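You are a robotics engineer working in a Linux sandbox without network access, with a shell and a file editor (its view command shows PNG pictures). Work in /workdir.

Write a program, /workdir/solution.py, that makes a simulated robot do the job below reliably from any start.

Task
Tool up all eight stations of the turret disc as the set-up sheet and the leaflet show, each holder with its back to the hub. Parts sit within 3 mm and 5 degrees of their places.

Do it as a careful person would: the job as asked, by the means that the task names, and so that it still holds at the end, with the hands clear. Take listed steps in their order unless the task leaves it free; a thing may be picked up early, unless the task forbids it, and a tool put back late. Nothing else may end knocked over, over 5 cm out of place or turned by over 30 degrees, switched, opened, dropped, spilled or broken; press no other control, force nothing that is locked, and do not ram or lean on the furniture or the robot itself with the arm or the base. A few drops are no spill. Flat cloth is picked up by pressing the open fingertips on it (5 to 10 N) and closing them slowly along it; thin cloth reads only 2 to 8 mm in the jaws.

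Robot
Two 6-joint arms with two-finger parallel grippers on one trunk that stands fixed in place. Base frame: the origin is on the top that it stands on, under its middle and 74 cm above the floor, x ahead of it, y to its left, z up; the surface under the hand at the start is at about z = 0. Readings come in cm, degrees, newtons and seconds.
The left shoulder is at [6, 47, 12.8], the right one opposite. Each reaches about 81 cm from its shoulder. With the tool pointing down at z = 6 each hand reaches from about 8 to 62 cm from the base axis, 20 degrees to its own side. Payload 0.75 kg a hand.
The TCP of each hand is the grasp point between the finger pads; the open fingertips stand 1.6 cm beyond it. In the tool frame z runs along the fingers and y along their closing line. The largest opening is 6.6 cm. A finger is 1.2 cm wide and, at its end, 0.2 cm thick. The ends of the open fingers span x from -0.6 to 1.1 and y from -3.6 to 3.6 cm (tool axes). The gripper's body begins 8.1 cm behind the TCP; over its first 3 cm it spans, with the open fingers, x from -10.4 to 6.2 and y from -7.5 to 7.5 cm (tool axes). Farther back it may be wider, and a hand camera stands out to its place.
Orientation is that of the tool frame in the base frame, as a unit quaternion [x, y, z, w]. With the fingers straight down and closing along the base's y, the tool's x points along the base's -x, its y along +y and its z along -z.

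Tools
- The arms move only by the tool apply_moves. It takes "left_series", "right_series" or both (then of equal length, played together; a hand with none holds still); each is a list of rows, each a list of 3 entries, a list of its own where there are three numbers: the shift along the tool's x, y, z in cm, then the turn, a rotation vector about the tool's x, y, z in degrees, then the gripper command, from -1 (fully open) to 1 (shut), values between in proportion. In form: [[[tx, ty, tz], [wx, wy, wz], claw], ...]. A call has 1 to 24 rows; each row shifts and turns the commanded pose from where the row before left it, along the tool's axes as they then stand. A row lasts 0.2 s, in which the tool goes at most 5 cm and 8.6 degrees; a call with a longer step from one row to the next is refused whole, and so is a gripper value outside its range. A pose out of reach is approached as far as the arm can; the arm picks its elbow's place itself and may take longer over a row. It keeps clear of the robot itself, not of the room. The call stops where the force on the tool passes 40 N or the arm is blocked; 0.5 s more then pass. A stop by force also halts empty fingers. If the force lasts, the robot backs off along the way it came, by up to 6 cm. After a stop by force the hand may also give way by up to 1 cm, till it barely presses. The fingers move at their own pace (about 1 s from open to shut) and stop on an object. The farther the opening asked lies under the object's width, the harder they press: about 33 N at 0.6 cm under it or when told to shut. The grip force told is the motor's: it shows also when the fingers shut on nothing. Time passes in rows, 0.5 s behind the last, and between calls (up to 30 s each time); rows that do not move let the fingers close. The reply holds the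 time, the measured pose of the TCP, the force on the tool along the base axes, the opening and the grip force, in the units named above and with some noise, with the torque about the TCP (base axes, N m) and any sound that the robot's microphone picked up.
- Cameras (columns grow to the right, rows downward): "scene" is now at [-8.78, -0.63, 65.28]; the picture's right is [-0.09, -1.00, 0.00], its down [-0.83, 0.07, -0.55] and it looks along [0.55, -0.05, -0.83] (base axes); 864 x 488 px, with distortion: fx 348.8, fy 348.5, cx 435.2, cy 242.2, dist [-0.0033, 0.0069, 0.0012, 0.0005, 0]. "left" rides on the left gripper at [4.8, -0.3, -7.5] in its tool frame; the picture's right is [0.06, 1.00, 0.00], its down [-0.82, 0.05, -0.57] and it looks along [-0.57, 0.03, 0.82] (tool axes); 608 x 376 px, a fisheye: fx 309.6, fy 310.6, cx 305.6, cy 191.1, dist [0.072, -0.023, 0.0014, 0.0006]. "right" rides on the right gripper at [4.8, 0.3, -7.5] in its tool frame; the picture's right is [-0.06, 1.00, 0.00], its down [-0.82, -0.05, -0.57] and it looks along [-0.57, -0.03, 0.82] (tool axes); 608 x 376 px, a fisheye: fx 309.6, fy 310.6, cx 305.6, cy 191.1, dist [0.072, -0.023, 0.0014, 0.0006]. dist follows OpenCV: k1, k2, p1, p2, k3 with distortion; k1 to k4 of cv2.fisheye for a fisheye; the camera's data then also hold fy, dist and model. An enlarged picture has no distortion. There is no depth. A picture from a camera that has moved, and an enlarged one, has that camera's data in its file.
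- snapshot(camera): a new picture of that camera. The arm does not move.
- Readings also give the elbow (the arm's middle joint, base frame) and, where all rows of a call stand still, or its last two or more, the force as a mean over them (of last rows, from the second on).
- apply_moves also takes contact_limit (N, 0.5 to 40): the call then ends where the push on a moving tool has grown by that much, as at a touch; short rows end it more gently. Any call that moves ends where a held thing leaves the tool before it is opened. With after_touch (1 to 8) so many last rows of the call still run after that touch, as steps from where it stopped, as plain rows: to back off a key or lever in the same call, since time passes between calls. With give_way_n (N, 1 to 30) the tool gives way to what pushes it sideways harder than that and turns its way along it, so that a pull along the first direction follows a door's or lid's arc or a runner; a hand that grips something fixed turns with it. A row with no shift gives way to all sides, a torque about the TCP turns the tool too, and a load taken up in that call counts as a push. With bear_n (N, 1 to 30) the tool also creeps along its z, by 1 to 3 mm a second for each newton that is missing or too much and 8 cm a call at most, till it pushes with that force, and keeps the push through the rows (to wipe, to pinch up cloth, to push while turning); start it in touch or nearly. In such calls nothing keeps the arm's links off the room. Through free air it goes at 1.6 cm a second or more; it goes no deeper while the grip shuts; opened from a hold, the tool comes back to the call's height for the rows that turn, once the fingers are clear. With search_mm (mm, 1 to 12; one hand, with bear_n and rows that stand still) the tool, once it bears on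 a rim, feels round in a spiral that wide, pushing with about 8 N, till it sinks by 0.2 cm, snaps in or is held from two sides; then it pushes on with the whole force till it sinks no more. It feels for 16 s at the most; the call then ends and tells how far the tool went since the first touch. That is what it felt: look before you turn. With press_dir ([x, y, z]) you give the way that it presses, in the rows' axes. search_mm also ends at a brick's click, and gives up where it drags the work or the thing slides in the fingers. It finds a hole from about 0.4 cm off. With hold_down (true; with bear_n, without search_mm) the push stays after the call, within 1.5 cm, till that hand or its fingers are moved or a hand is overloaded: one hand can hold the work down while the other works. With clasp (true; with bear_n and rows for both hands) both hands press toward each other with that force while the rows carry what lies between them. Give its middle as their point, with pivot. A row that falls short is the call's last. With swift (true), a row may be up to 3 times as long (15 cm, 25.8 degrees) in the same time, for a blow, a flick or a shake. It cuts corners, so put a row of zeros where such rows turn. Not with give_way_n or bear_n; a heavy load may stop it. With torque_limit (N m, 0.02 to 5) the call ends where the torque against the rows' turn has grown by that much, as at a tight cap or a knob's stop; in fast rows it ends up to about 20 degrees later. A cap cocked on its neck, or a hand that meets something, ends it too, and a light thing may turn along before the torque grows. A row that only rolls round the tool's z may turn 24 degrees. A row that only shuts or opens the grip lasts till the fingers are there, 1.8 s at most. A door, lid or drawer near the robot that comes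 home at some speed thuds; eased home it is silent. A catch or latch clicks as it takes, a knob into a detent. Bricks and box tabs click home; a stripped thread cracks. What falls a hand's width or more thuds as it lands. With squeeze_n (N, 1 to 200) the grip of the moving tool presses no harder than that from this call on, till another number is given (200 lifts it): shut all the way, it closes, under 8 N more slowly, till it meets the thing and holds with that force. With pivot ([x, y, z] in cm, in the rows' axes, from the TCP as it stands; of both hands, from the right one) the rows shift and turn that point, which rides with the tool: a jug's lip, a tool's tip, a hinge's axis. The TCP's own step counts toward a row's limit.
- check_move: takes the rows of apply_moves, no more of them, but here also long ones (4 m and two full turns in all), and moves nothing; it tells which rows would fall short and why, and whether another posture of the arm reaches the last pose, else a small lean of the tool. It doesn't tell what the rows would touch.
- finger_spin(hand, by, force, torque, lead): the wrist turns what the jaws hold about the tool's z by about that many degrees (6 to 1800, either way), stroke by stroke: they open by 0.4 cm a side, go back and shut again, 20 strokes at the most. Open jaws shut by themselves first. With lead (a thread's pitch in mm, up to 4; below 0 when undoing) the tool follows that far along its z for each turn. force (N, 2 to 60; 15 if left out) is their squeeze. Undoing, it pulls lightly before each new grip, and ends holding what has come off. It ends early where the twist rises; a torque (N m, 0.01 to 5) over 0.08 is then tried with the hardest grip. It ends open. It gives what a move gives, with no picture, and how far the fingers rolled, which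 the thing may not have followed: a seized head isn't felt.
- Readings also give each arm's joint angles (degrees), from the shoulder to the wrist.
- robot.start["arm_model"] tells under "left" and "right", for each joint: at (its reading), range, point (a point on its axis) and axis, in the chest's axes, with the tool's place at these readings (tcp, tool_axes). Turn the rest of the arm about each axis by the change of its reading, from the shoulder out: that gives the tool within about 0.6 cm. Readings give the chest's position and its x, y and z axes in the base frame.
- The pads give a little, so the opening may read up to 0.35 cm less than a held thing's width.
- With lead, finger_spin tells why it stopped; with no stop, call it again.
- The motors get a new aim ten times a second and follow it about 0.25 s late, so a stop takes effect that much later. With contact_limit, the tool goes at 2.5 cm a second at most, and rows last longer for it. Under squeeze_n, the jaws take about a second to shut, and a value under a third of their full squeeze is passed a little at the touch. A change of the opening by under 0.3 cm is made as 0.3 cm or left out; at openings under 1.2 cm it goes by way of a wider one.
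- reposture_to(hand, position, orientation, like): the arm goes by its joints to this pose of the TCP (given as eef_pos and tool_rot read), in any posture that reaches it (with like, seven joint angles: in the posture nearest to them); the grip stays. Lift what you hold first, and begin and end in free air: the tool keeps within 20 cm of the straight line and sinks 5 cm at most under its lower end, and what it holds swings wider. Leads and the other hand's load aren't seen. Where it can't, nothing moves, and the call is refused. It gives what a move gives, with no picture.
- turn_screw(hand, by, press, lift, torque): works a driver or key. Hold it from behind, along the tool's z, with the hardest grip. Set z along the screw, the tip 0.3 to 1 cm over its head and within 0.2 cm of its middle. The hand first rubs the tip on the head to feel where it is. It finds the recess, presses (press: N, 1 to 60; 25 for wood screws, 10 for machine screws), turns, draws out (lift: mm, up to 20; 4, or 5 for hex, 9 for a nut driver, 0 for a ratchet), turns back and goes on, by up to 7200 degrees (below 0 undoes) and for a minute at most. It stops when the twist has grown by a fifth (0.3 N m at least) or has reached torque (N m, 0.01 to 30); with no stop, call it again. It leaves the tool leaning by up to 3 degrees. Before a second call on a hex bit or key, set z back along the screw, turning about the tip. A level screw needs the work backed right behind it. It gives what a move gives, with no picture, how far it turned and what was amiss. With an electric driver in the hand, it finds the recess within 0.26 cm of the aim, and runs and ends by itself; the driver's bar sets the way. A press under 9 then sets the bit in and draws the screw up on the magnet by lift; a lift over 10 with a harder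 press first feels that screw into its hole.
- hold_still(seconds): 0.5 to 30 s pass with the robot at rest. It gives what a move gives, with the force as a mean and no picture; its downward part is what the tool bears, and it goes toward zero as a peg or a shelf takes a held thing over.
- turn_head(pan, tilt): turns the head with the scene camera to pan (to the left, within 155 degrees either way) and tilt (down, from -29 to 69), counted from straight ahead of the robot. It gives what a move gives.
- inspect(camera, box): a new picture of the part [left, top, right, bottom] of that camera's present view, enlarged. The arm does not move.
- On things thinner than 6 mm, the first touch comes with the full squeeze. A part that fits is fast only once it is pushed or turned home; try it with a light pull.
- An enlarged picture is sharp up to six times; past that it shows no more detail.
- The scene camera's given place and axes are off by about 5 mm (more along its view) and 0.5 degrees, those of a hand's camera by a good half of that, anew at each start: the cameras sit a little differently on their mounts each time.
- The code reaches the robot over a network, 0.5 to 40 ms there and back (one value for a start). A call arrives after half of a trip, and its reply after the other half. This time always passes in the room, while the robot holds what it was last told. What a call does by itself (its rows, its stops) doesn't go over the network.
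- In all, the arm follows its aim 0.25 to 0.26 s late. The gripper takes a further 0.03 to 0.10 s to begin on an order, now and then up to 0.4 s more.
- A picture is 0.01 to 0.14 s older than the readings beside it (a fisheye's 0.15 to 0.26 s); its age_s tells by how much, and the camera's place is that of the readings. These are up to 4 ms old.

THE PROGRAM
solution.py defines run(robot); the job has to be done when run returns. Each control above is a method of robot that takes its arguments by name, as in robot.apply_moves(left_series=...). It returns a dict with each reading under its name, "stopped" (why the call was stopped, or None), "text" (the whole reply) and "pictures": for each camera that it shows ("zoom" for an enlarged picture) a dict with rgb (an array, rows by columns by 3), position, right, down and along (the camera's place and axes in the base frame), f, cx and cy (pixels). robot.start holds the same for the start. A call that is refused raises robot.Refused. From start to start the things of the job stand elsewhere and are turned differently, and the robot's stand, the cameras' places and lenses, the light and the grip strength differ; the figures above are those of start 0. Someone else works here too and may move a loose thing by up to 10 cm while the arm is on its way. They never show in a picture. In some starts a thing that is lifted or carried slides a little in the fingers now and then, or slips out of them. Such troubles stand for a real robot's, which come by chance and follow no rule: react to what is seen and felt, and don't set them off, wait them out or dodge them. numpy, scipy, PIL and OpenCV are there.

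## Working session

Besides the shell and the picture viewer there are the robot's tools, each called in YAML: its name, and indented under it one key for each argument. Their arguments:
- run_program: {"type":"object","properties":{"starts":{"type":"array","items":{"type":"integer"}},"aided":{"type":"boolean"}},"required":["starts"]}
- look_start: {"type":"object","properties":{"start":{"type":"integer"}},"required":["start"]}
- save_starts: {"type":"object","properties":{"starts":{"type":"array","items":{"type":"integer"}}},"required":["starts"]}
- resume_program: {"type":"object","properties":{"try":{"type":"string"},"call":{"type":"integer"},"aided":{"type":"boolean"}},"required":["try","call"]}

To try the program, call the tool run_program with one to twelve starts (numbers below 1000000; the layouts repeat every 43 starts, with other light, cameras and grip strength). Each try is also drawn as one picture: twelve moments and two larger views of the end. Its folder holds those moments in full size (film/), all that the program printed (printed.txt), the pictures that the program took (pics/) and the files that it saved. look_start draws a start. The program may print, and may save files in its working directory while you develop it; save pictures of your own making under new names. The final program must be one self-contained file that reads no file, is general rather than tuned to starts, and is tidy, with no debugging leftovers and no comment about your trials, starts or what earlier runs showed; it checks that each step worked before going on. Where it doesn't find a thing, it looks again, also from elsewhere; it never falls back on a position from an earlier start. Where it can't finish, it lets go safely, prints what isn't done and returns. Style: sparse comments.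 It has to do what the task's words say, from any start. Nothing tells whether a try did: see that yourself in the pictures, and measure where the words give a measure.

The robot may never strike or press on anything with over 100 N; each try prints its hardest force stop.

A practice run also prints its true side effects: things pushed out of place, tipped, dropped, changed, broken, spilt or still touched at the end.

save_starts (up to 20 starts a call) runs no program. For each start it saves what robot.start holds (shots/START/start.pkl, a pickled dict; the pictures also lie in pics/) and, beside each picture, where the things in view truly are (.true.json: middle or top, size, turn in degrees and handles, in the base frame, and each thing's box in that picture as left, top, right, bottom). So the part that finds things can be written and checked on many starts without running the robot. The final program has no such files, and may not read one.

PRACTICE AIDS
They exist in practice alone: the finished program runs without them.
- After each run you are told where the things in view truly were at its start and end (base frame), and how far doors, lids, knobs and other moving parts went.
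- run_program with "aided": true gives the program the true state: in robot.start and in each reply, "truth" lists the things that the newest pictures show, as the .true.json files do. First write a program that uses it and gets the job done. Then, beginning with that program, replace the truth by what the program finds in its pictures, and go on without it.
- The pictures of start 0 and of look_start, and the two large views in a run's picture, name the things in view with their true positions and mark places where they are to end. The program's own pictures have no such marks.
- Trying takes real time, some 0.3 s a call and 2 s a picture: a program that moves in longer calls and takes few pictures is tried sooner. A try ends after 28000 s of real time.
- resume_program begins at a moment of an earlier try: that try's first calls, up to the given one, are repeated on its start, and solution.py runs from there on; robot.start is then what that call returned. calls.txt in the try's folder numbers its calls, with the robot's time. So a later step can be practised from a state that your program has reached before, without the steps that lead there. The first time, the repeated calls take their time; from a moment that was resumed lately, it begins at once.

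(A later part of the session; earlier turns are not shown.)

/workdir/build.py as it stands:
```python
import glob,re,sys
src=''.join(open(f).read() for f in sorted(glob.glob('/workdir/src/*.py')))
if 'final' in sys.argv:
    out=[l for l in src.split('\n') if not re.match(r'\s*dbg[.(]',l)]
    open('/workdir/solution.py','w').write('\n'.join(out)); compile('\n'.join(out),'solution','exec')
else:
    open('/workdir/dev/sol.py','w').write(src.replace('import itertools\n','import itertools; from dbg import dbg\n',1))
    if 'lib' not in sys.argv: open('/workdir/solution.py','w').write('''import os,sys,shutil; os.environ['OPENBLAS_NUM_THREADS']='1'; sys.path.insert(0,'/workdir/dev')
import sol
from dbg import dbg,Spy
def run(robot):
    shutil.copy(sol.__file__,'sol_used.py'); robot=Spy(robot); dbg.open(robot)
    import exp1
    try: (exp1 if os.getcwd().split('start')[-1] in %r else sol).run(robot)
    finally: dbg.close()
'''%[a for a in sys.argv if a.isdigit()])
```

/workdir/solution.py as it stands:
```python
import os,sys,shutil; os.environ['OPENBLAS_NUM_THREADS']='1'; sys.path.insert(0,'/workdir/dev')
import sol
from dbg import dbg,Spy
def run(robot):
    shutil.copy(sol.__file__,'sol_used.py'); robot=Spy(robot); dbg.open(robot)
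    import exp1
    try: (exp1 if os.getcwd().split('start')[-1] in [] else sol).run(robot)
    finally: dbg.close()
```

run_program:
  starts: [331,332,333,334,335,336,337,338,339,340,341,342]
  aided: true

```text
start 331: the program ran to its end; ended at 1001 s after 785 calls; force stops 0; side effects: none; picture: runs/043_start331/film.png
truly, at the start (base frame, cm): black turning holder middle [18.5, 32.3, 2.8], turned 8.0 degrees; black turning holder middle [30.0, 28.0, 3.6], turned -90.0 degrees; black turning holder middle [46.8, 36.6, 1.8], turned 82.0 degrees; silver boring holder middle [23.0, 39.1, 3.9], turned -90.0 degrees; silver boring holder middle [30.0, 39.1, 3.9], turned -90.0 degrees; silver boring holder middle [44.0, 18.7, 3.3], turned 170.0 degrees; red station stopper middle [40.9, -34.5, 2.4], turned -114.0 degrees; red station stopper middle [13.4, -19.2, 2.4], turned -113.0 degrees; brass sleeve middle [45.3, -28.0, 1.9], turned 33.0 degrees; brass sleeve middle [41.5, -19.4, 1.9], turned -18.0 degrees; gold spot drill middle [25.5, -29.0, 4.3], turned -90.0 degrees; long reamer middle [32.5, -29.0, 6.2], turned -90.0 degrees; thick black drill middle [32.5, -35.0, 5.7], turned -90.0 degrees; set-up sheet middle [60.3, -21.7, 13.3], turned -86.0 degrees; leaflet middle [59.8, 36.0, 13.3], turned -86.0 degrees
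truly, at the end (base frame, cm): black turning holder middle [40.1, 13.0, 7.0], turned 45.0 degrees; black turning holder middle [40.0, -3.1, 7.0], turned -45.0 degrees; black turning holder middle [20.6, 5.0, 7.0], turned -180.0 degrees; silver boring holder middle [41.8, 5.0, 7.3], turned 0.0 degrees; silver boring holder middle [25.0, -2.0, 7.3], turned -135.0 degrees; silver boring holder middle [25.1, 11.9, 7.3], turned 135.0 degrees; red station stopper middle [32.0, -4.4, 6.4], turned 79.0 degrees; red station stopper middle [32.0, 14.4, 6.4], turned 113.0 degrees; brass sleeve middle [25.1, -1.9, 9.9], turned -143.0 degrees; brass sleeve middle [25.2, 11.9, 9.9], turned -78.0 degrees; gold spot drill middle [25.1, -1.9, 11.5], turned 180.0 degrees; long reamer middle [25.2, 11.9, 13.4], turned 1.0 degrees; thick black drill middle [41.7, 4.9, 12.9], turned 165.0 degrees; leaflet middle [59.8, 36.0, 13.3], turned -86.0 degrees
Setback: the left arm stopped: stopped in row 3 (left hand): the held thing left the tool; the commanded pose is now the measured one.
All eight stations are tooled up.

start 332: the program ran to its end; ended at 922 s after 759 calls; force stops 0; side effects: none; picture: runs/043_start332/film.png
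truly, at the start (base frame, cm): black turning holder middle [5.4, 30.4, 1.8], turned -101.0 degrees; black turning holder middle [30.0, 23.0, 3.6], turned -90.0 degrees; black turning holder middle [33.2, 15.8, 1.3], turned 167.0 degrees; silver boring holder middle [23.0, 34.1, 3.9], turned -90.0 degrees; silver boring holder middle [30.0, 34.1, 3.9], turned -90.0 degrees; silver boring holder middle [45.5, 23.5, 3.3], turned -156.0 degrees; red station stopper middle [16.0, -16.1, 2.4], turned -33.0 degrees; red station stopper middle [17.2, -35.3, 2.4], turned -58.0 degrees; brass sleeve middle [17.7, -8.0, 1.9], turned -42.0 degrees; brass sleeve middle [42.0, -40.6, 1.9], turned -74.0 degrees; gold spot drill middle [25.5, -34.0, 4.3], turned -90.0 degrees; long reamer middle [32.5, -34.0, 6.2], turned -90.0 degrees; thick black drill middle [32.5, -40.0, 5.7], turned -90.0 degrees; set-up sheet middle [57.6, -23.3, 13.3], turned -91.0 degrees; leaflet middle [60.6, 22.8, 13.3], turned -92.0 degrees
truly, at the end (base frame, cm): black turning holder middle [20.6, 0.0, 7.0], turned 180.0 degrees; black turning holder middle [40.0, 8.0, 7.0], turned 45.0 degrees; black turning holder middle [40.1, -8.0, 7.0], turned -45.0 degrees; silver boring holder middle [41.8, 0.0, 7.3], turned 0.0 degrees; silver boring holder middle [25.1, -7.0, 7.3], turned -135.0 degrees; silver boring holder middle [25.1, 6.9, 7.3], turned 135.0 degrees; red station stopper middle [32.0, 9.4, 6.4], turned 178.0 degrees; red station stopper middle [32.0, -9.4, 6.4], turned 152.0 degrees; brass sleeve middle [25.1, -6.9, 9.9], turned -133.0 degrees; brass sleeve middle [25.1, 6.8, 9.9], turned -17.0 degrees; gold spot drill middle [25.1, -6.8, 11.5], turned -135.0 degrees; long reamer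 middle [25.1, 6.8, 13.4], turned 165.0 degrees; thick black drill middle [41.7, 0.0, 12.9], turned 27.0 degrees
All eight stations are tooled up.

start 333: the program ran to its end; ended at 881 s after 733 calls; force stops 0; side effects: none; picture: runs/043_start333/film.png
truly, at the start (base frame, cm): black turning holder middle [23.0, 28.0, 3.6], turned -90.0 degrees; black turning holder middle [30.0, 28.0, 3.6], turned -90.0 degrees; black turning holder middle [42.6, 26.1, 2.8], turned -164.0 degrees; silver boring holder middle [3.4, 28.8, 3.3], turned 132.0 degrees; silver boring holder middle [30.0, 39.1, 3.9], turned -90.0 degrees; silver boring holder middle [44.8, 38.5, 3.3], turned 18.0 degrees; red station stopper middle [13.0, 4.6, 2.4], turned 143.0 degrees; red station stopper middle [43.0, -41.6, 2.4], turned 110.0 degrees; brass sleeve middle [9.7, -17.3, 1.9], turned -74.0 degrees; brass sleeve middle [37.2, -10.2, 1.9], turned -64.0 degrees; gold spot drill middle [25.5, -29.0, 4.3], turned -90.0 degrees; long reamer middle [32.5, -29.0, 6.2], turned -90.0 degrees; thick black drill middle [32.5, -35.0, 5.7], turned -90.0 degrees; set-up sheet middle [59.0, -17.6, 13.3], turned -94.0 degrees; leaflet middle [60.3, 30.8, 13.3], turned -89.0 degrees
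truly, at the end (base frame, cm): black turning holder middle [20.6, 5.0, 7.0], turned -180.0 degrees; black turning holder middle [40.0, -3.1, 7.0], turned -46.0 degrees; black turning holder middle [40.0, 13.0, 7.0], turned 45.0 degrees; silver boring holder middle [41.8, 5.0, 7.3], turned 0.0 degrees; silver boring holder middle [25.1, 11.9, 7.3], turned 134.0 degrees; silver boring holder middle [25.1, -1.9, 7.3], turned -135.0 degrees; red station stopper middle [32.0, 14.4, 6.4], turned 69.0 degrees; red station stopper middle [32.0, -4.4, 6.4], turned 156.0 degrees; brass sleeve middle [25.2, -1.9, 9.9], turned -90.0 degrees; brass sleeve middle [25.2, 11.8, 9.9], turned -61.0 degrees; gold spot drill middle [25.2, -1.9, 11.5], turned -15.0 degrees; long reamer middle [25.2, 11.8, 13.4], turned -165.0 degrees; thick black drill middle [41.7, 5.0, 12.9], turned -107.0 degrees; leaflet middle [60.3, 30.8, 13.3], turned -89.0 degrees
All eight stations are tooled up.

start 334: the program ran to its end; ended at 1153 s after 882 calls; force stops 0; side effects: none; picture: runs/043_start334/film.png
truly, at the start (base frame, cm): black turning holder middle [20.5, 31.5, 1.3], turned -54.0 degrees; black turning holder middle [35.0, 18.0, 3.6], turned -90.0 degrees; black turning holder middle [48.0, 28.6, 2.8], turned -149.0 degrees; silver boring holder middle [18.8, 22.8, 3.3], turned 33.0 degrees; silver boring holder middle [35.0, 29.1, 3.9], turned -90.0 degrees; silver boring holder middle [48.7, 11.1, 3.3], turned 50.0 degrees; red station stopper middle [46.1, -23.0, 2.4], turned 125.0 degrees; red station stopper middle [16.3, -27.3, 2.4], turned 40.0 degrees; brass sleeve middle [25.9, -38.5, 1.9], turned 74.0 degrees; brass sleeve middle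 [26.6, -48.9, 2.0], turned 33.0 degrees; gold spot drill middle [30.5, -39.0, 4.3], turned -90.0 degrees; long reamer middle [37.5, -39.0, 6.2], turned -90.0 degrees; thick black drill middle [37.5, -45.0, 5.7], turned -90.0 degrees; set-up sheet middle [67.0, -25.8, 13.3], turned -92.0 degrees; leaflet middle [66.6, 18.8, 13.3], turned -90.0 degrees
truly, at the end (base frame, cm): black turning holder middle [45.1, -13.0, 7.0], turned -45.0 degrees; black turning holder middle [45.1, 3.1, 7.0], turned 45.0 degrees; black turning holder middle [25.6, -5.0, 7.0], turned 180.0 degrees; silver boring holder middle [30.1, 1.9, 7.3], turned 135.0 degrees; silver boring holder middle [30.1, -11.9, 7.3], turned -135.0 degrees; silver boring holder middle [46.8, -5.0, 7.3], turned 0.0 degrees; red station stopper middle [37.0, 4.4, 6.4], turned 66.0 degrees; red station stopper middle [37.0, -14.4, 6.4], turned 144.0 degrees; brass sleeve middle [30.2, 1.8, 9.9], turned 91.0 degrees; brass sleeve middle [30.2, -11.8, 9.9], turned 91.0 degrees; gold spot drill middle [30.2, -11.8, 11.5], turned -15.0 degrees; long reamer middle [30.2, 1.8, 13.4], turned 90.0 degrees; thick black drill middle [46.7, -5.0, 12.9], turned -44.0 degrees
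Setback: the silver holder is not where it was.
All eight stations are tooled up.

start 335: the program ran to its end; ended at 972 s after 797 calls; force stops 0; side effects: none; picture: runs/043_start335/film.png
truly, at the start (base frame, cm): black turning holder middle [12.6, 32.1, 1.8], turned 89.0 degrees; black turning holder middle [35.0, 23.0, 3.6], turned -90.0 degrees; black turning holder middle [49.1, 17.0, 1.8], turned -59.0 degrees; silver boring holder middle [19.9, 32.9, 3.3], turned -17.0 degrees; silver boring holder middle [35.0, 34.1, 3.9], turned -90.0 degrees; silver boring holder middle [50.6, 38.3, 3.3], turned -154.0 degrees; red station stopper middle [17.9, -8.3, 2.4], turned 176.0 degrees; red station stopper middle [50.1, -18.1, 2.4], turned -157.0 degrees; brass sleeve middle [25.8, -33.0, 1.9], turned 66.0 degrees; brass sleeve middle [21.8, -23.8, 1.9], turned 3.0 degrees; gold spot drill middle [30.5, -34.0, 4.3], turned -90.0 degrees; long reamer middle [37.5, -34.0, 6.2], turned -90.0 degrees; thick black drill middle [37.5, -40.0, 5.7], turned -90.0 degrees; leaflet middle [66.9, 22.5, 13.3], turned -90.0 degrees; set-up sheet middle [64.9, -23.8, 13.3], turned -94.0 degrees
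truly, at the end (base frame, cm): black turning holder middle [25.6, 0.0, 7.0], turned -180.0 degrees; black turning holder middle [45.1, 8.1, 7.0], turned 45.0 degrees; black turning holder middle [45.1, -8.1, 7.0], turned -45.0 degrees; silver boring holder middle [46.8, 0.0, 7.3], turned 0.0 degrees; silver boring holder middle [30.1, -6.9, 7.3], turned -135.0 degrees; silver boring holder middle [30.1, 6.9, 7.3], turned 135.0 degrees; red station stopper middle [37.0, 9.4, 6.4], turned -109.0 degrees; red station stopper middle [37.0, -9.4, 6.4], turned -10.0 degrees; brass sleeve middle [30.2, 6.9, 9.9], turned 124.0 degrees; brass sleeve middle [30.2, -6.8, 9.9], turned 63.0 degrees; gold spot drill middle [30.2, -6.8, 11.5], turned -62.0 degrees; long reamer middle [30.2, 6.9, 13.4], turned 59.0 degrees; thick black drill middle [46.7, 0.0, 12.9], turned -135.0 degrees
All eight stations are tooled up.

start 336: the program ran to its end; ended at 1091 s after 857 calls; force stops 0; side effects: none; picture: runs/043_start336/film.png
truly, at the start (base frame, cm): black turning holder middle [19.4, 27.8, 1.8], turned -78.0 degrees; black turning holder middle [35.0, 23.0, 3.6], turned -90.0 degrees; black turning holder middle [50.6, 30.8, 1.8], turned -16.0 degrees; silver boring holder middle [28.0, 34.1, 3.9], turned -90.0 degrees; silver boring holder middle [35.0, 34.1, 3.9], turned -90.0 degrees; silver boring holder middle [43.8, 15.2, 3.3], turned 162.0 degrees; red station stopper middle [11.0, -16.7, 2.4], turned -115.0 degrees; red station stopper middle [39.1, -17.0, 2.4], turned -174.0 degrees; brass sleeve middle [23.0, -19.8, 1.9], turned 62.0 degrees; brass sleeve middle [47.0, -14.9, 1.9], turned 146.0 degrees; gold spot drill middle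 [30.5, -34.0, 4.3], turned -90.0 degrees; long reamer middle [37.5, -34.0, 6.2], turned -90.0 degrees; thick black drill middle [37.5, -40.0, 5.7], turned -90.0 degrees; set-up sheet middle [65.9, -22.5, 13.3], turned -89.0 degrees; leaflet middle [66.2, 26.5, 13.3], turned -88.0 degrees
truly, at the end (base frame, cm): black turning holder middle [45.1, 8.0, 7.0], turned 45.0 degrees; black turning holder middle [25.6, 0.0, 7.0], turned 180.0 degrees; black turning holder middle [45.0, -8.1, 7.0], turned -46.0 degrees; silver boring holder middle [30.1, 6.9, 7.3], turned 134.0 degrees; silver boring holder middle [46.8, 0.0, 7.3], turned 0.0 degrees; silver boring holder middle [30.1, -6.9, 7.3], turned -135.0 degrees; red station stopper middle [37.0, -9.4, 6.4], turned 35.0 degrees; red station stopper middle [37.0, 9.4, 6.4], turned 121.0 degrees; brass sleeve middle [30.1, -6.8, 9.9], turned -163.0 degrees; brass sleeve middle [30.1, 6.8, 9.9], turned 119.0 degrees; gold spot drill middle [30.2, -6.8, 11.5], turned 133.0 degrees; long reamer middle [30.1, 6.8, 13.4], turned 105.0 degrees; thick black drill middle [46.7, 0.0, 12.9], turned -15.0 degrees
Setback: the red stopper is not where it was.
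All eight stations are tooled up.

start 337: the program ran to its end; ended at 875 s after 735 calls; force stops 0; side effects: none; picture: runs/043_start337/film.png
truly, at the start (base frame, cm): black turning holder middle [13.1, 18.9, 1.8], turned -8.0 degrees; black turning holder middle [35.0, 23.0, 3.6], turned -90.0 degrees; black turning holder middle [51.5, 15.0, 1.3], turned -82.0 degrees; silver boring holder middle [13.3, 30.8, 3.3], turned -156.0 degrees; silver boring holder middle [35.0, 34.1, 3.9], turned -90.0 degrees; silver boring holder middle [51.4, 25.8, 3.3], turned 101.0 degrees; red station stopper middle [45.0, -38.5, 2.4], turned 101.0 degrees; red station stopper middle [48.8, -29.2, 2.4], turned -176.0 degrees; brass sleeve middle [45.1, -16.6, 1.9], turned -95.0 degrees; brass sleeve middle [22.2, -26.9, 1.9], turned -176.0 degrees; gold spot drill middle [30.5, -34.0, 4.3], turned -90.0 degrees; long reamer middle [37.5, -34.0, 6.2], turned -90.0 degrees; thick black drill middle [37.5, -40.0, 5.7], turned -90.0 degrees; set-up sheet middle [63.6, -23.1, 13.3], turned -93.0 degrees; leaflet middle [65.2, 23.0, 13.3], turned -89.0 degrees
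truly, at the end (base frame, cm): black turning holder middle [45.1, -8.1, 7.0], turned -45.0 degrees; black turning holder middle [25.6, 0.0, 7.0], turned 180.0 degrees; black turning holder middle [45.1, 8.1, 7.0], turned 46.0 degrees; silver boring holder middle [46.8, 0.0, 7.3], turned 0.0 degrees; silver boring holder middle [30.0, -6.9, 7.3], turned -136.0 degrees; silver boring holder middle [30.1, 6.9, 7.3], turned 135.0 degrees; red station stopper middle [37.0, 9.4, 6.4], turned 101.0 degrees; red station stopper middle [37.0, -9.4, 6.4], turned 154.0 degrees; brass sleeve middle [30.1, -6.9, 9.9], turned -156.0 degrees; brass sleeve middle [30.1, 6.8, 9.9], turned 48.0 degrees; gold spot drill middle [30.1, -6.9, 11.5], turned 90.0 degrees; long reamer middle [30.1, 6.8, 13.4], turned 151.0 degrees; thick black drill middle [46.8, 0.0, 12.9], turned -135.0 degrees
All eight stations are tooled up.

start 338: the program ran to its end; ended at 1029 s after 861 calls; force stops 0; side effects: none; picture: runs/043_start338/film.png
truly, at the start (base frame, cm): black turning holder middle [28.0, 23.0, 3.6], turned -90.0 degrees; black turning holder middle [35.0, 23.0, 3.6], turned -90.0 degrees; black turning holder middle [42.0, 23.0, 3.6], turned -90.0 degrees; silver boring holder middle [28.0, 34.1, 3.9], turned -90.0 degrees; silver boring holder middle [35.0, 34.1, 3.9], turned -90.0 degrees; silver boring holder middle [50.0, 23.4, 3.3], turned -61.0 degrees; red station stopper middle [10.8, -2.4, 2.4], turned -161.0 degrees; red station stopper middle [46.8, -14.3, 2.4], turned -75.0 degrees; brass sleeve middle [19.9, -23.1, 1.9], turned -8.0 degrees; brass sleeve middle [32.8, -14.5, 1.9], turned -22.0 degrees; gold spot drill middle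 [30.5, -34.0, 4.3], turned -90.0 degrees; long reamer middle [37.5, -34.0, 6.2], turned -90.0 degrees; thick black drill middle [37.5, -40.0, 5.7], turned -90.0 degrees; set-up sheet middle [64.8, -27.0, 13.3], turned -89.0 degrees; leaflet middle [66.9, 27.2, 13.3], turned -91.0 degrees
truly, at the end (base frame, cm): black turning holder middle [45.0, 8.1, 7.0], turned 45.0 degrees; black turning holder middle [45.0, -8.0, 7.0], turned -45.0 degrees; black turning holder middle [25.6, 0.0, 7.0], turned 180.0 degrees; silver boring holder middle [30.1, -6.9, 7.3], turned -135.0 degrees; silver boring holder middle [46.8, 0.0, 7.3], turned 0.0 degrees; silver boring holder middle [30.0, 6.9, 7.3], turned 135.0 degrees; red station stopper middle [37.0, 9.4, 6.4], turned -100.0 degrees; red station stopper middle [37.0, -9.4, 6.4], turned -75.0 degrees; brass sleeve middle [30.2, -6.9, 9.9], turned 94.0 degrees; brass sleeve middle [30.1, 6.8, 9.9], turned -31.0 degrees; gold spot drill middle [30.2, -6.8, 11.5], turned 165.0 degrees; long reamer middle [30.1, 6.8, 13.4], turned 179.0 degrees; thick black drill middle [46.7, 0.0, 12.9], turned 44.0 degrees
Setback: the right arm stopped: stopped in row 6 (right hand): the held thing left the tool; the commanded pose is now the measured one.
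All eight stations are tooled up.

start 339: the program ran to its end; ended at 997 s after 820 calls; force stops 0; side effects: none; picture: runs/043_start339/film.png
truly, at the start (base frame, cm): black turning holder middle [18.6, 29.7, 1.8], turned -159.0 degrees; black turning holder middle [35.0, 23.0, 3.6], turned -90.0 degrees; black turning holder middle [51.2, 24.4, 1.8], turned -40.0 degrees; silver boring holder middle [28.0, 34.1, 3.9], turned -90.0 degrees; silver boring holder middle [35.0, 34.1, 3.9], turned -90.0 degrees; silver boring holder middle [50.7, 32.7, 3.3], turned -101.0 degrees; red station stopper middle [28.5, -14.1, 2.4], turned 43.0 degrees; red station stopper middle [47.2, -13.6, 2.4], turned -40.0 degrees; brass sleeve middle [26.1, -27.5, 1.9], turned 172.0 degrees; brass sleeve middle [25.9, -32.9, 1.9], turned -22.0 degrees; gold spot drill middle [30.5, -34.0, 4.3], turned -90.0 degrees; long reamer middle [37.5, -34.0, 6.2], turned -90.0 degrees; thick black drill middle [37.5, -40.0, 5.7], turned -90.0 degrees; leaflet middle [66.6, 28.1, 13.3], turned -87.0 degrees; set-up sheet middle [66.4, -20.6, 13.3], turned -88.0 degrees
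truly, at the end (base frame, cm): black turning holder middle [45.1, 8.1, 7.0], turned 45.0 degrees; black turning holder middle [25.6, 0.0, 7.0], turned -180.0 degrees; black turning holder middle [45.0, -8.1, 7.0], turned -45.0 degrees; silver boring holder middle [30.1, -6.9, 7.3], turned -136.0 degrees; silver boring holder middle [46.8, 0.0, 7.3], turned -1.0 degrees; silver boring holder middle [30.0, 6.9, 7.3], turned 135.0 degrees; red station stopper middle [37.0, -9.4, 6.4], turned -93.0 degrees; red station stopper middle [37.0, 9.4, 6.4], turned -77.0 degrees; brass sleeve middle [30.2, -6.8, 9.9], turned -31.0 degrees; brass sleeve middle [30.1, 6.9, 9.9], turned 54.0 degrees; gold spot drill middle [30.2, -6.8, 11.5], turned 28.0 degrees; long reamer middle [30.1, 6.8, 13.4], turned -136.0 degrees; thick black drill middle [46.7, 0.1, 12.9], turned -91.0 degrees
All eight stations are tooled up.

start 340: the program ran to its end; ended at 1011 s after 798 calls; force stops 0; side effects: none; picture: runs/043_start340/film.png
truly, at the start (base frame, cm): black turning holder middle [12.4, 28.9, 1.8], turned 106.0 degrees; black turning holder middle [30.0, 18.0, 3.6], turned -90.0 degrees; black turning holder middle [45.8, 24.9, 1.3], turned 2.0 degrees; silver boring holder middle [14.4, 9.0, 3.3], turned 10.0 degrees; silver boring holder middle [30.0, 29.1, 3.9], turned -90.0 degrees; silver boring holder middle [45.2, 16.3, 3.3], turned -165.0 degrees; red station stopper middle [42.6, -27.9, 2.4], turned 168.0 degrees; red station stopper middle [43.6, -50.6, 2.4], turned 112.0 degrees; brass sleeve middle [37.3, -20.4, 1.9], turned -171.0 degrees; brass sleeve middle [31.6, -19.9, 1.9], turned -28.0 degrees; gold spot drill middle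 [25.5, -39.0, 4.3], turned -90.0 degrees; long reamer middle [32.5, -39.0, 6.2], turned -90.0 degrees; thick black drill middle [32.5, -45.0, 5.7], turned -90.0 degrees; set-up sheet middle [57.9, -26.6, 13.3], turned -93.0 degrees; leaflet middle [61.2, 21.5, 13.3], turned -92.0 degrees
truly, at the end (base frame, cm): black turning holder middle [20.6, -5.0, 7.0], turned -180.0 degrees; black turning holder middle [40.0, 3.1, 7.0], turned 45.0 degrees; black turning holder middle [40.0, -13.1, 7.0], turned -45.0 degrees; silver boring holder middle [41.8, -5.0, 7.3], turned -1.0 degrees; silver boring holder middle [25.1, -11.9, 7.3], turned -135.0 degrees; silver boring holder middle [25.1, 1.9, 7.3], turned 135.0 degrees; red station stopper middle [32.0, 4.4, 6.4], turned 149.0 degrees; red station stopper middle [32.0, -14.4, 6.4], turned -113.0 degrees; brass sleeve middle [25.1, -11.8, 9.9], turned 26.0 degrees; brass sleeve middle [25.2, 1.8, 9.9], turned 14.0 degrees; gold spot drill middle [25.1, -11.8, 11.5], turned -165.0 degrees; long reamer middle [25.2, 1.8, 13.4], turned 106.0 degrees; thick black drill middle [41.7, -5.0, 12.9], turned -105.0 degrees; set-up sheet middle [57.9, -26.6, 13.3], turned -93.0 degrees
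All eight stations are tooled up.

start 341: the program ran to its end; ended at 889 s after 740 calls; force stops 0; side effects: none; picture: runs/043_start341/film.png
truly, at the start (base frame, cm): black turning holder middle [18.6, 34.8, 2.9], turned 8.0 degrees; black turning holder middle [30.0, 23.0, 3.6], turned -90.0 degrees; black turning holder middle [45.0, 24.5, 1.8], turned 57.0 degrees; silver boring holder middle [10.2, 18.1, 3.3], turned -53.0 degrees; silver boring holder middle [30.0, 34.1, 3.9], turned -90.0 degrees; silver boring holder middle [37.0, 34.1, 3.9], turned -90.0 degrees; red station stopper middle [24.1, -16.1, 1.5], turned -179.0 degrees; red station stopper middle [27.0, -48.7, 2.4], turned -20.0 degrees; brass sleeve middle [41.9, -20.6, 1.9], turned -178.0 degrees; brass sleeve middle [16.9, -13.9, 1.9], turned -173.0 degrees; gold spot drill middle [25.5, -34.0, 4.3], turned -90.0 degrees; long reamer middle [32.5, -34.0, 6.2], turned -90.0 degrees; thick black drill middle [32.5, -40.0, 5.7], turned -90.0 degrees; set-up sheet middle [58.7, -26.2, 13.3], turned -89.0 degrees; leaflet middle [61.3, 23.6, 13.3], turned -88.0 degrees
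truly, at the end (base frame, cm): black turning holder middle [20.6, 0.0, 7.0], turned -180.0 degrees; black turning holder middle [40.1, 8.1, 7.0], turned 44.0 degrees; black turning holder middle [40.0, -8.1, 7.0], turned -45.0 degrees; silver boring holder middle [41.8, 0.0, 7.3], turned 0.0 degrees; silver boring holder middle [25.1, 7.0, 7.3], turned 135.0 degrees; silver boring holder middle [25.0, -6.9, 7.3], turned -135.0 degrees; red station stopper middle [32.0, 9.4, 6.4], turned 11.0 degrees; red station stopper middle [32.0, -9.4, 6.4], turned 114.0 degrees; brass sleeve middle [25.1, -6.9, 9.9], turned 46.0 degrees; brass sleeve middle [25.1, 6.9, 9.9], turned 120.0 degrees; gold spot drill middle [25.1, -6.9, 11.5], turned -31.0 degrees; long reamer middle [25.1, 6.9, 13.4], turned 150.0 degrees; thick black drill middle [41.7, 0.0, 12.9], turned -76.0 degrees
All eight stations are tooled up.

start 342: the program ran to its end; ended at 1010 s after 795 calls; force stops 0; side effects: none; picture: runs/043_start342/film.png
truly, at the start (base frame, cm): black turning holder middle [5.2, 29.7, 1.8], turned 176.0 degrees; black turning holder middle [30.0, 28.0, 3.6], turned -90.0 degrees; black turning holder middle [37.0, 28.0, 3.6], turned -90.0 degrees; silver boring holder middle [23.0, 39.1, 3.9], turned -90.0 degrees; silver boring holder middle [30.0, 39.1, 3.9], turned -90.0 degrees; silver boring holder middle [45.5, 35.6, 3.3], turned 140.0 degrees; red station stopper middle [35.3, -46.1, 2.4], turned 175.0 degrees; red station stopper middle [41.3, -16.8, 2.4], turned 160.0 degrees; brass sleeve middle [14.8, 1.5, 1.9], turned 122.0 degrees; brass sleeve middle [17.4, -14.1, 1.9], turned 42.0 degrees; gold spot drill middle [25.5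, -29.0, 4.3], turned -90.0 degrees; long reamer middle [32.5, -29.0, 6.2], turned -90.0 degrees; thick black drill middle [32.5, -35.0, 5.7], turned -90.0 degrees; set-up sheet middle [60.4, -19.6, 13.3], turned -92.0 degrees; leaflet middle [62.6, 32.0, 13.3], turned -89.0 degrees
truly, at the end (base frame, cm): black turning holder middle [40.0, -3.1, 7.0], turned -45.0 degrees; black turning holder middle [20.6, 5.0, 7.0], turned -179.0 degrees; black turning holder middle [40.1, 13.1, 7.0], turned 45.0 degrees; silver boring holder middle [41.8, 5.0, 7.3], turned 0.0 degrees; silver boring holder middle [25.1, 11.9, 7.3], turned 136.0 degrees; silver boring holder middle [25.1, -2.0, 7.3], turned -135.0 degrees; red station stopper middle [32.0, -4.4, 6.4], turned -35.0 degrees; red station stopper middle [32.0, 14.4, 6.4], turned -109.0 degrees; brass sleeve middle [25.2, -2.0, 9.9], turned -118.0 degrees; brass sleeve middle [25.2, 11.8, 9.9], turned -75.0 degrees; gold spot drill middle [25.2, -2.0, 11.5], turned 150.0 degrees; long reamer middle [25.2, 11.8, 13.4], turned 59.0 degrees; thick black drill middle [41.7, 5.1, 12.9], turned 164.0 degrees
Setback: the black holder is not where it was.
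All eight stations are tooled up.
```

```bash
cd /workdir; tmp/sm 043 8; for r in runs/043_start*; do grep -c Traceback $r/log.txt; done | tr '\n' ' '
```

```text
== 043_start331 All eight stations are tooled up.
[499 c380 p73] TROUBLE the left arm stopped: stopped in row 3 (left hand): the held thing left the tool; the commanded pose is now the measured one 
[694 c526 p98] narrow way right 4 3.0
[814 c626 p114] push (0, 0) 0.34
[1001 c785 p138] end: wall 2088 cpu 186 MB 241
== 043_start332 All eight stations are tooled up.
[922 c759 p133] end: wall 1948 cpu 147 MB 247
== 043_start333 All eight stations are tooled up.
[59 c46 p12] narrow way left 4 4.0
[65 c49 p13] narrow way left 4 4.0
[758 c627 p111] narrow way right 4 4.0
[881 c733 p125] end: wall 1987 cpu 155 MB 254
== 043_start334 All eight stations are tooled up.
[525 c366 p68] TROUBLE the SLV is not where it was 
[1153 c882 p149] end: wall 2461 cpu 245 MB 247
== 043_start335 All eight stations are tooled up.
[972 c797 p135] end: wall 2044 cpu 155 MB 244
== 043_start336 All eight stations are tooled up.
[117 c84 p23] narrow way right 6 4.0
[589 c445 p83] TROUBLE the red stopper is not where it was 
[1091 c857 p150] end: wall 2190 cpu 193 MB 227
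== 043_start337 All eight stations are tooled up.
[761 c643 p114] narrow way right 4 4.0
[875 c735 p128] end: wall 1986 cpu 167 MB 231
== 043_start338 All eight stations are tooled up.
[640 c511 p91] TROUBLE the right arm stopped: stopped in row 6 (right hand): the held thing left the tool; the commanded pose is now the measured one 
[740 c610 p118] narrow way right 4 4.0
[1029 c861 p158] end: wall 2076 cpu 174 MB 256
== 043_start339 All eight stations are tooled up.
[131 c99 p28] narrow way right 5 4.0
[997 c820 p137] end: wall 2090 cpu 159 MB 262
== 043_start340 All eight stations are tooled up.
[1011 c798 p138] end: wall 2083 cpu 198 MB 257
== 043_start341 All eight stations are tooled up.
[889 c740 p131] end: wall 1934 cpu 163 MB 249
== 043_start342 All eight stations are tooled up.
[357 c261 p56] TROUBLE the BLK is not where it was 
[1010 c795 p143] end: wall 2124 cpu 199 MB 243
0 0 0 0 0 0 0 0 0 0 0 0 
```

```bash
cd /workdir; rm -rf tmp/src_044; cp -r src tmp/src_044; python3 build.py final; cp solution.py tmp/final_044.py; python3 tmp/unused.py; awk 'length>120' solution.py; grep -n "dbg\|truth\|open(\|pickle\|import " solution.py; wc solution.py; md5sum solution.py; python3 -m pyflakes solution.py 2>&1 | head; grep -n "#" solution.py | grep -v "# ------"
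```

```text
2:import collections
3:import contextlib
4:import functools
5:import itertools
7:import cv2
8:import numpy as np
9:from scipy.optimize import least_squares
10:from scipy.spatial import ConvexHull, cKDTree
11:from scipy.spatial.transform import Rotation
  2255  14031 112608 solution.py
3187958fae9f270f4a7eb6144f9308b8  solution.py
python3.13: No module named pyflakes
21:SETBACKS = (Trouble, ValueError, ArithmeticError, cv2.error)  # the last three: a fit or a picture that fails
90:FAR = 3.0  # clearances are not told apart beyond this
323:# A part's frame lies on its axis where it sits on its seat, with z up and x to its front.
387:WIDE, MEDIUM, NARROW = 1.7, 1.2, 0.9  # by how much the jaws open beyond the part
476:# The set-up sheet's stations, in the order of the leaflet's steps.
503:TABLE_GIVE = 0.2  # the fingertips may come this much nearer to the table than to other things
588:    # The error model: joint offsets, joint flex under load, the base's shift, the camera's shift and turn.
803:        self.grain = max(1, self.f / distance / 15)  # tolerances in pixels grow by this in close views
870:            # Two edges that nearly coincide would both claim the same line in the picture: the nearer one stays.
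986:ROOM = 2.0  # kept on the way between places
988:# A fixture's pose as seen from an arm's camera, with the root of that measurement's weight.
1392:SURE = 7.0  # the least worth of a match that is believed
1452:            votes = np.maximum(2 * votes, 0.5 * votes) if kind.is_drill else votes  # drills are thin, and they mirror
1531:        # On the disc steel doesn't show by its hue, so all places there are tried; its many edges call for more worth.
1546:HOVER = 1.5  # of a shank's end over its hole
1547:TIGHT = 0.12  # the least room for a hand at a part
1551:# A part at T in the arm's grip, which is that one of its kind's grasps. The hand comes with that opening, and
1552:# turned from the grip by the skew: the closing jaws then square the part up. It leaves by the way out.
1556:# From the first hold the part goes to the meeting, if there is one, or else into one of the goal's places.
1680:        sunk = [top - P[:, 2].min() for top in (0, self.cell.top_at(part.centre))]  # seen a little too low
1909:        if kind.is_drill:  # its tilt hardly shows from its own hand, so it counts as unchanged
2013:        # From the shoulder's side: stretched out and loaded, that joint can sink but hardly rise.
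2028:            if misfit(arm.grip, grip)[1] > 4:  # it has turned in the fingers, and may still be turning
2035:                arm.failed.append(arm.q)  # wedged: let go, it may still drop in
```

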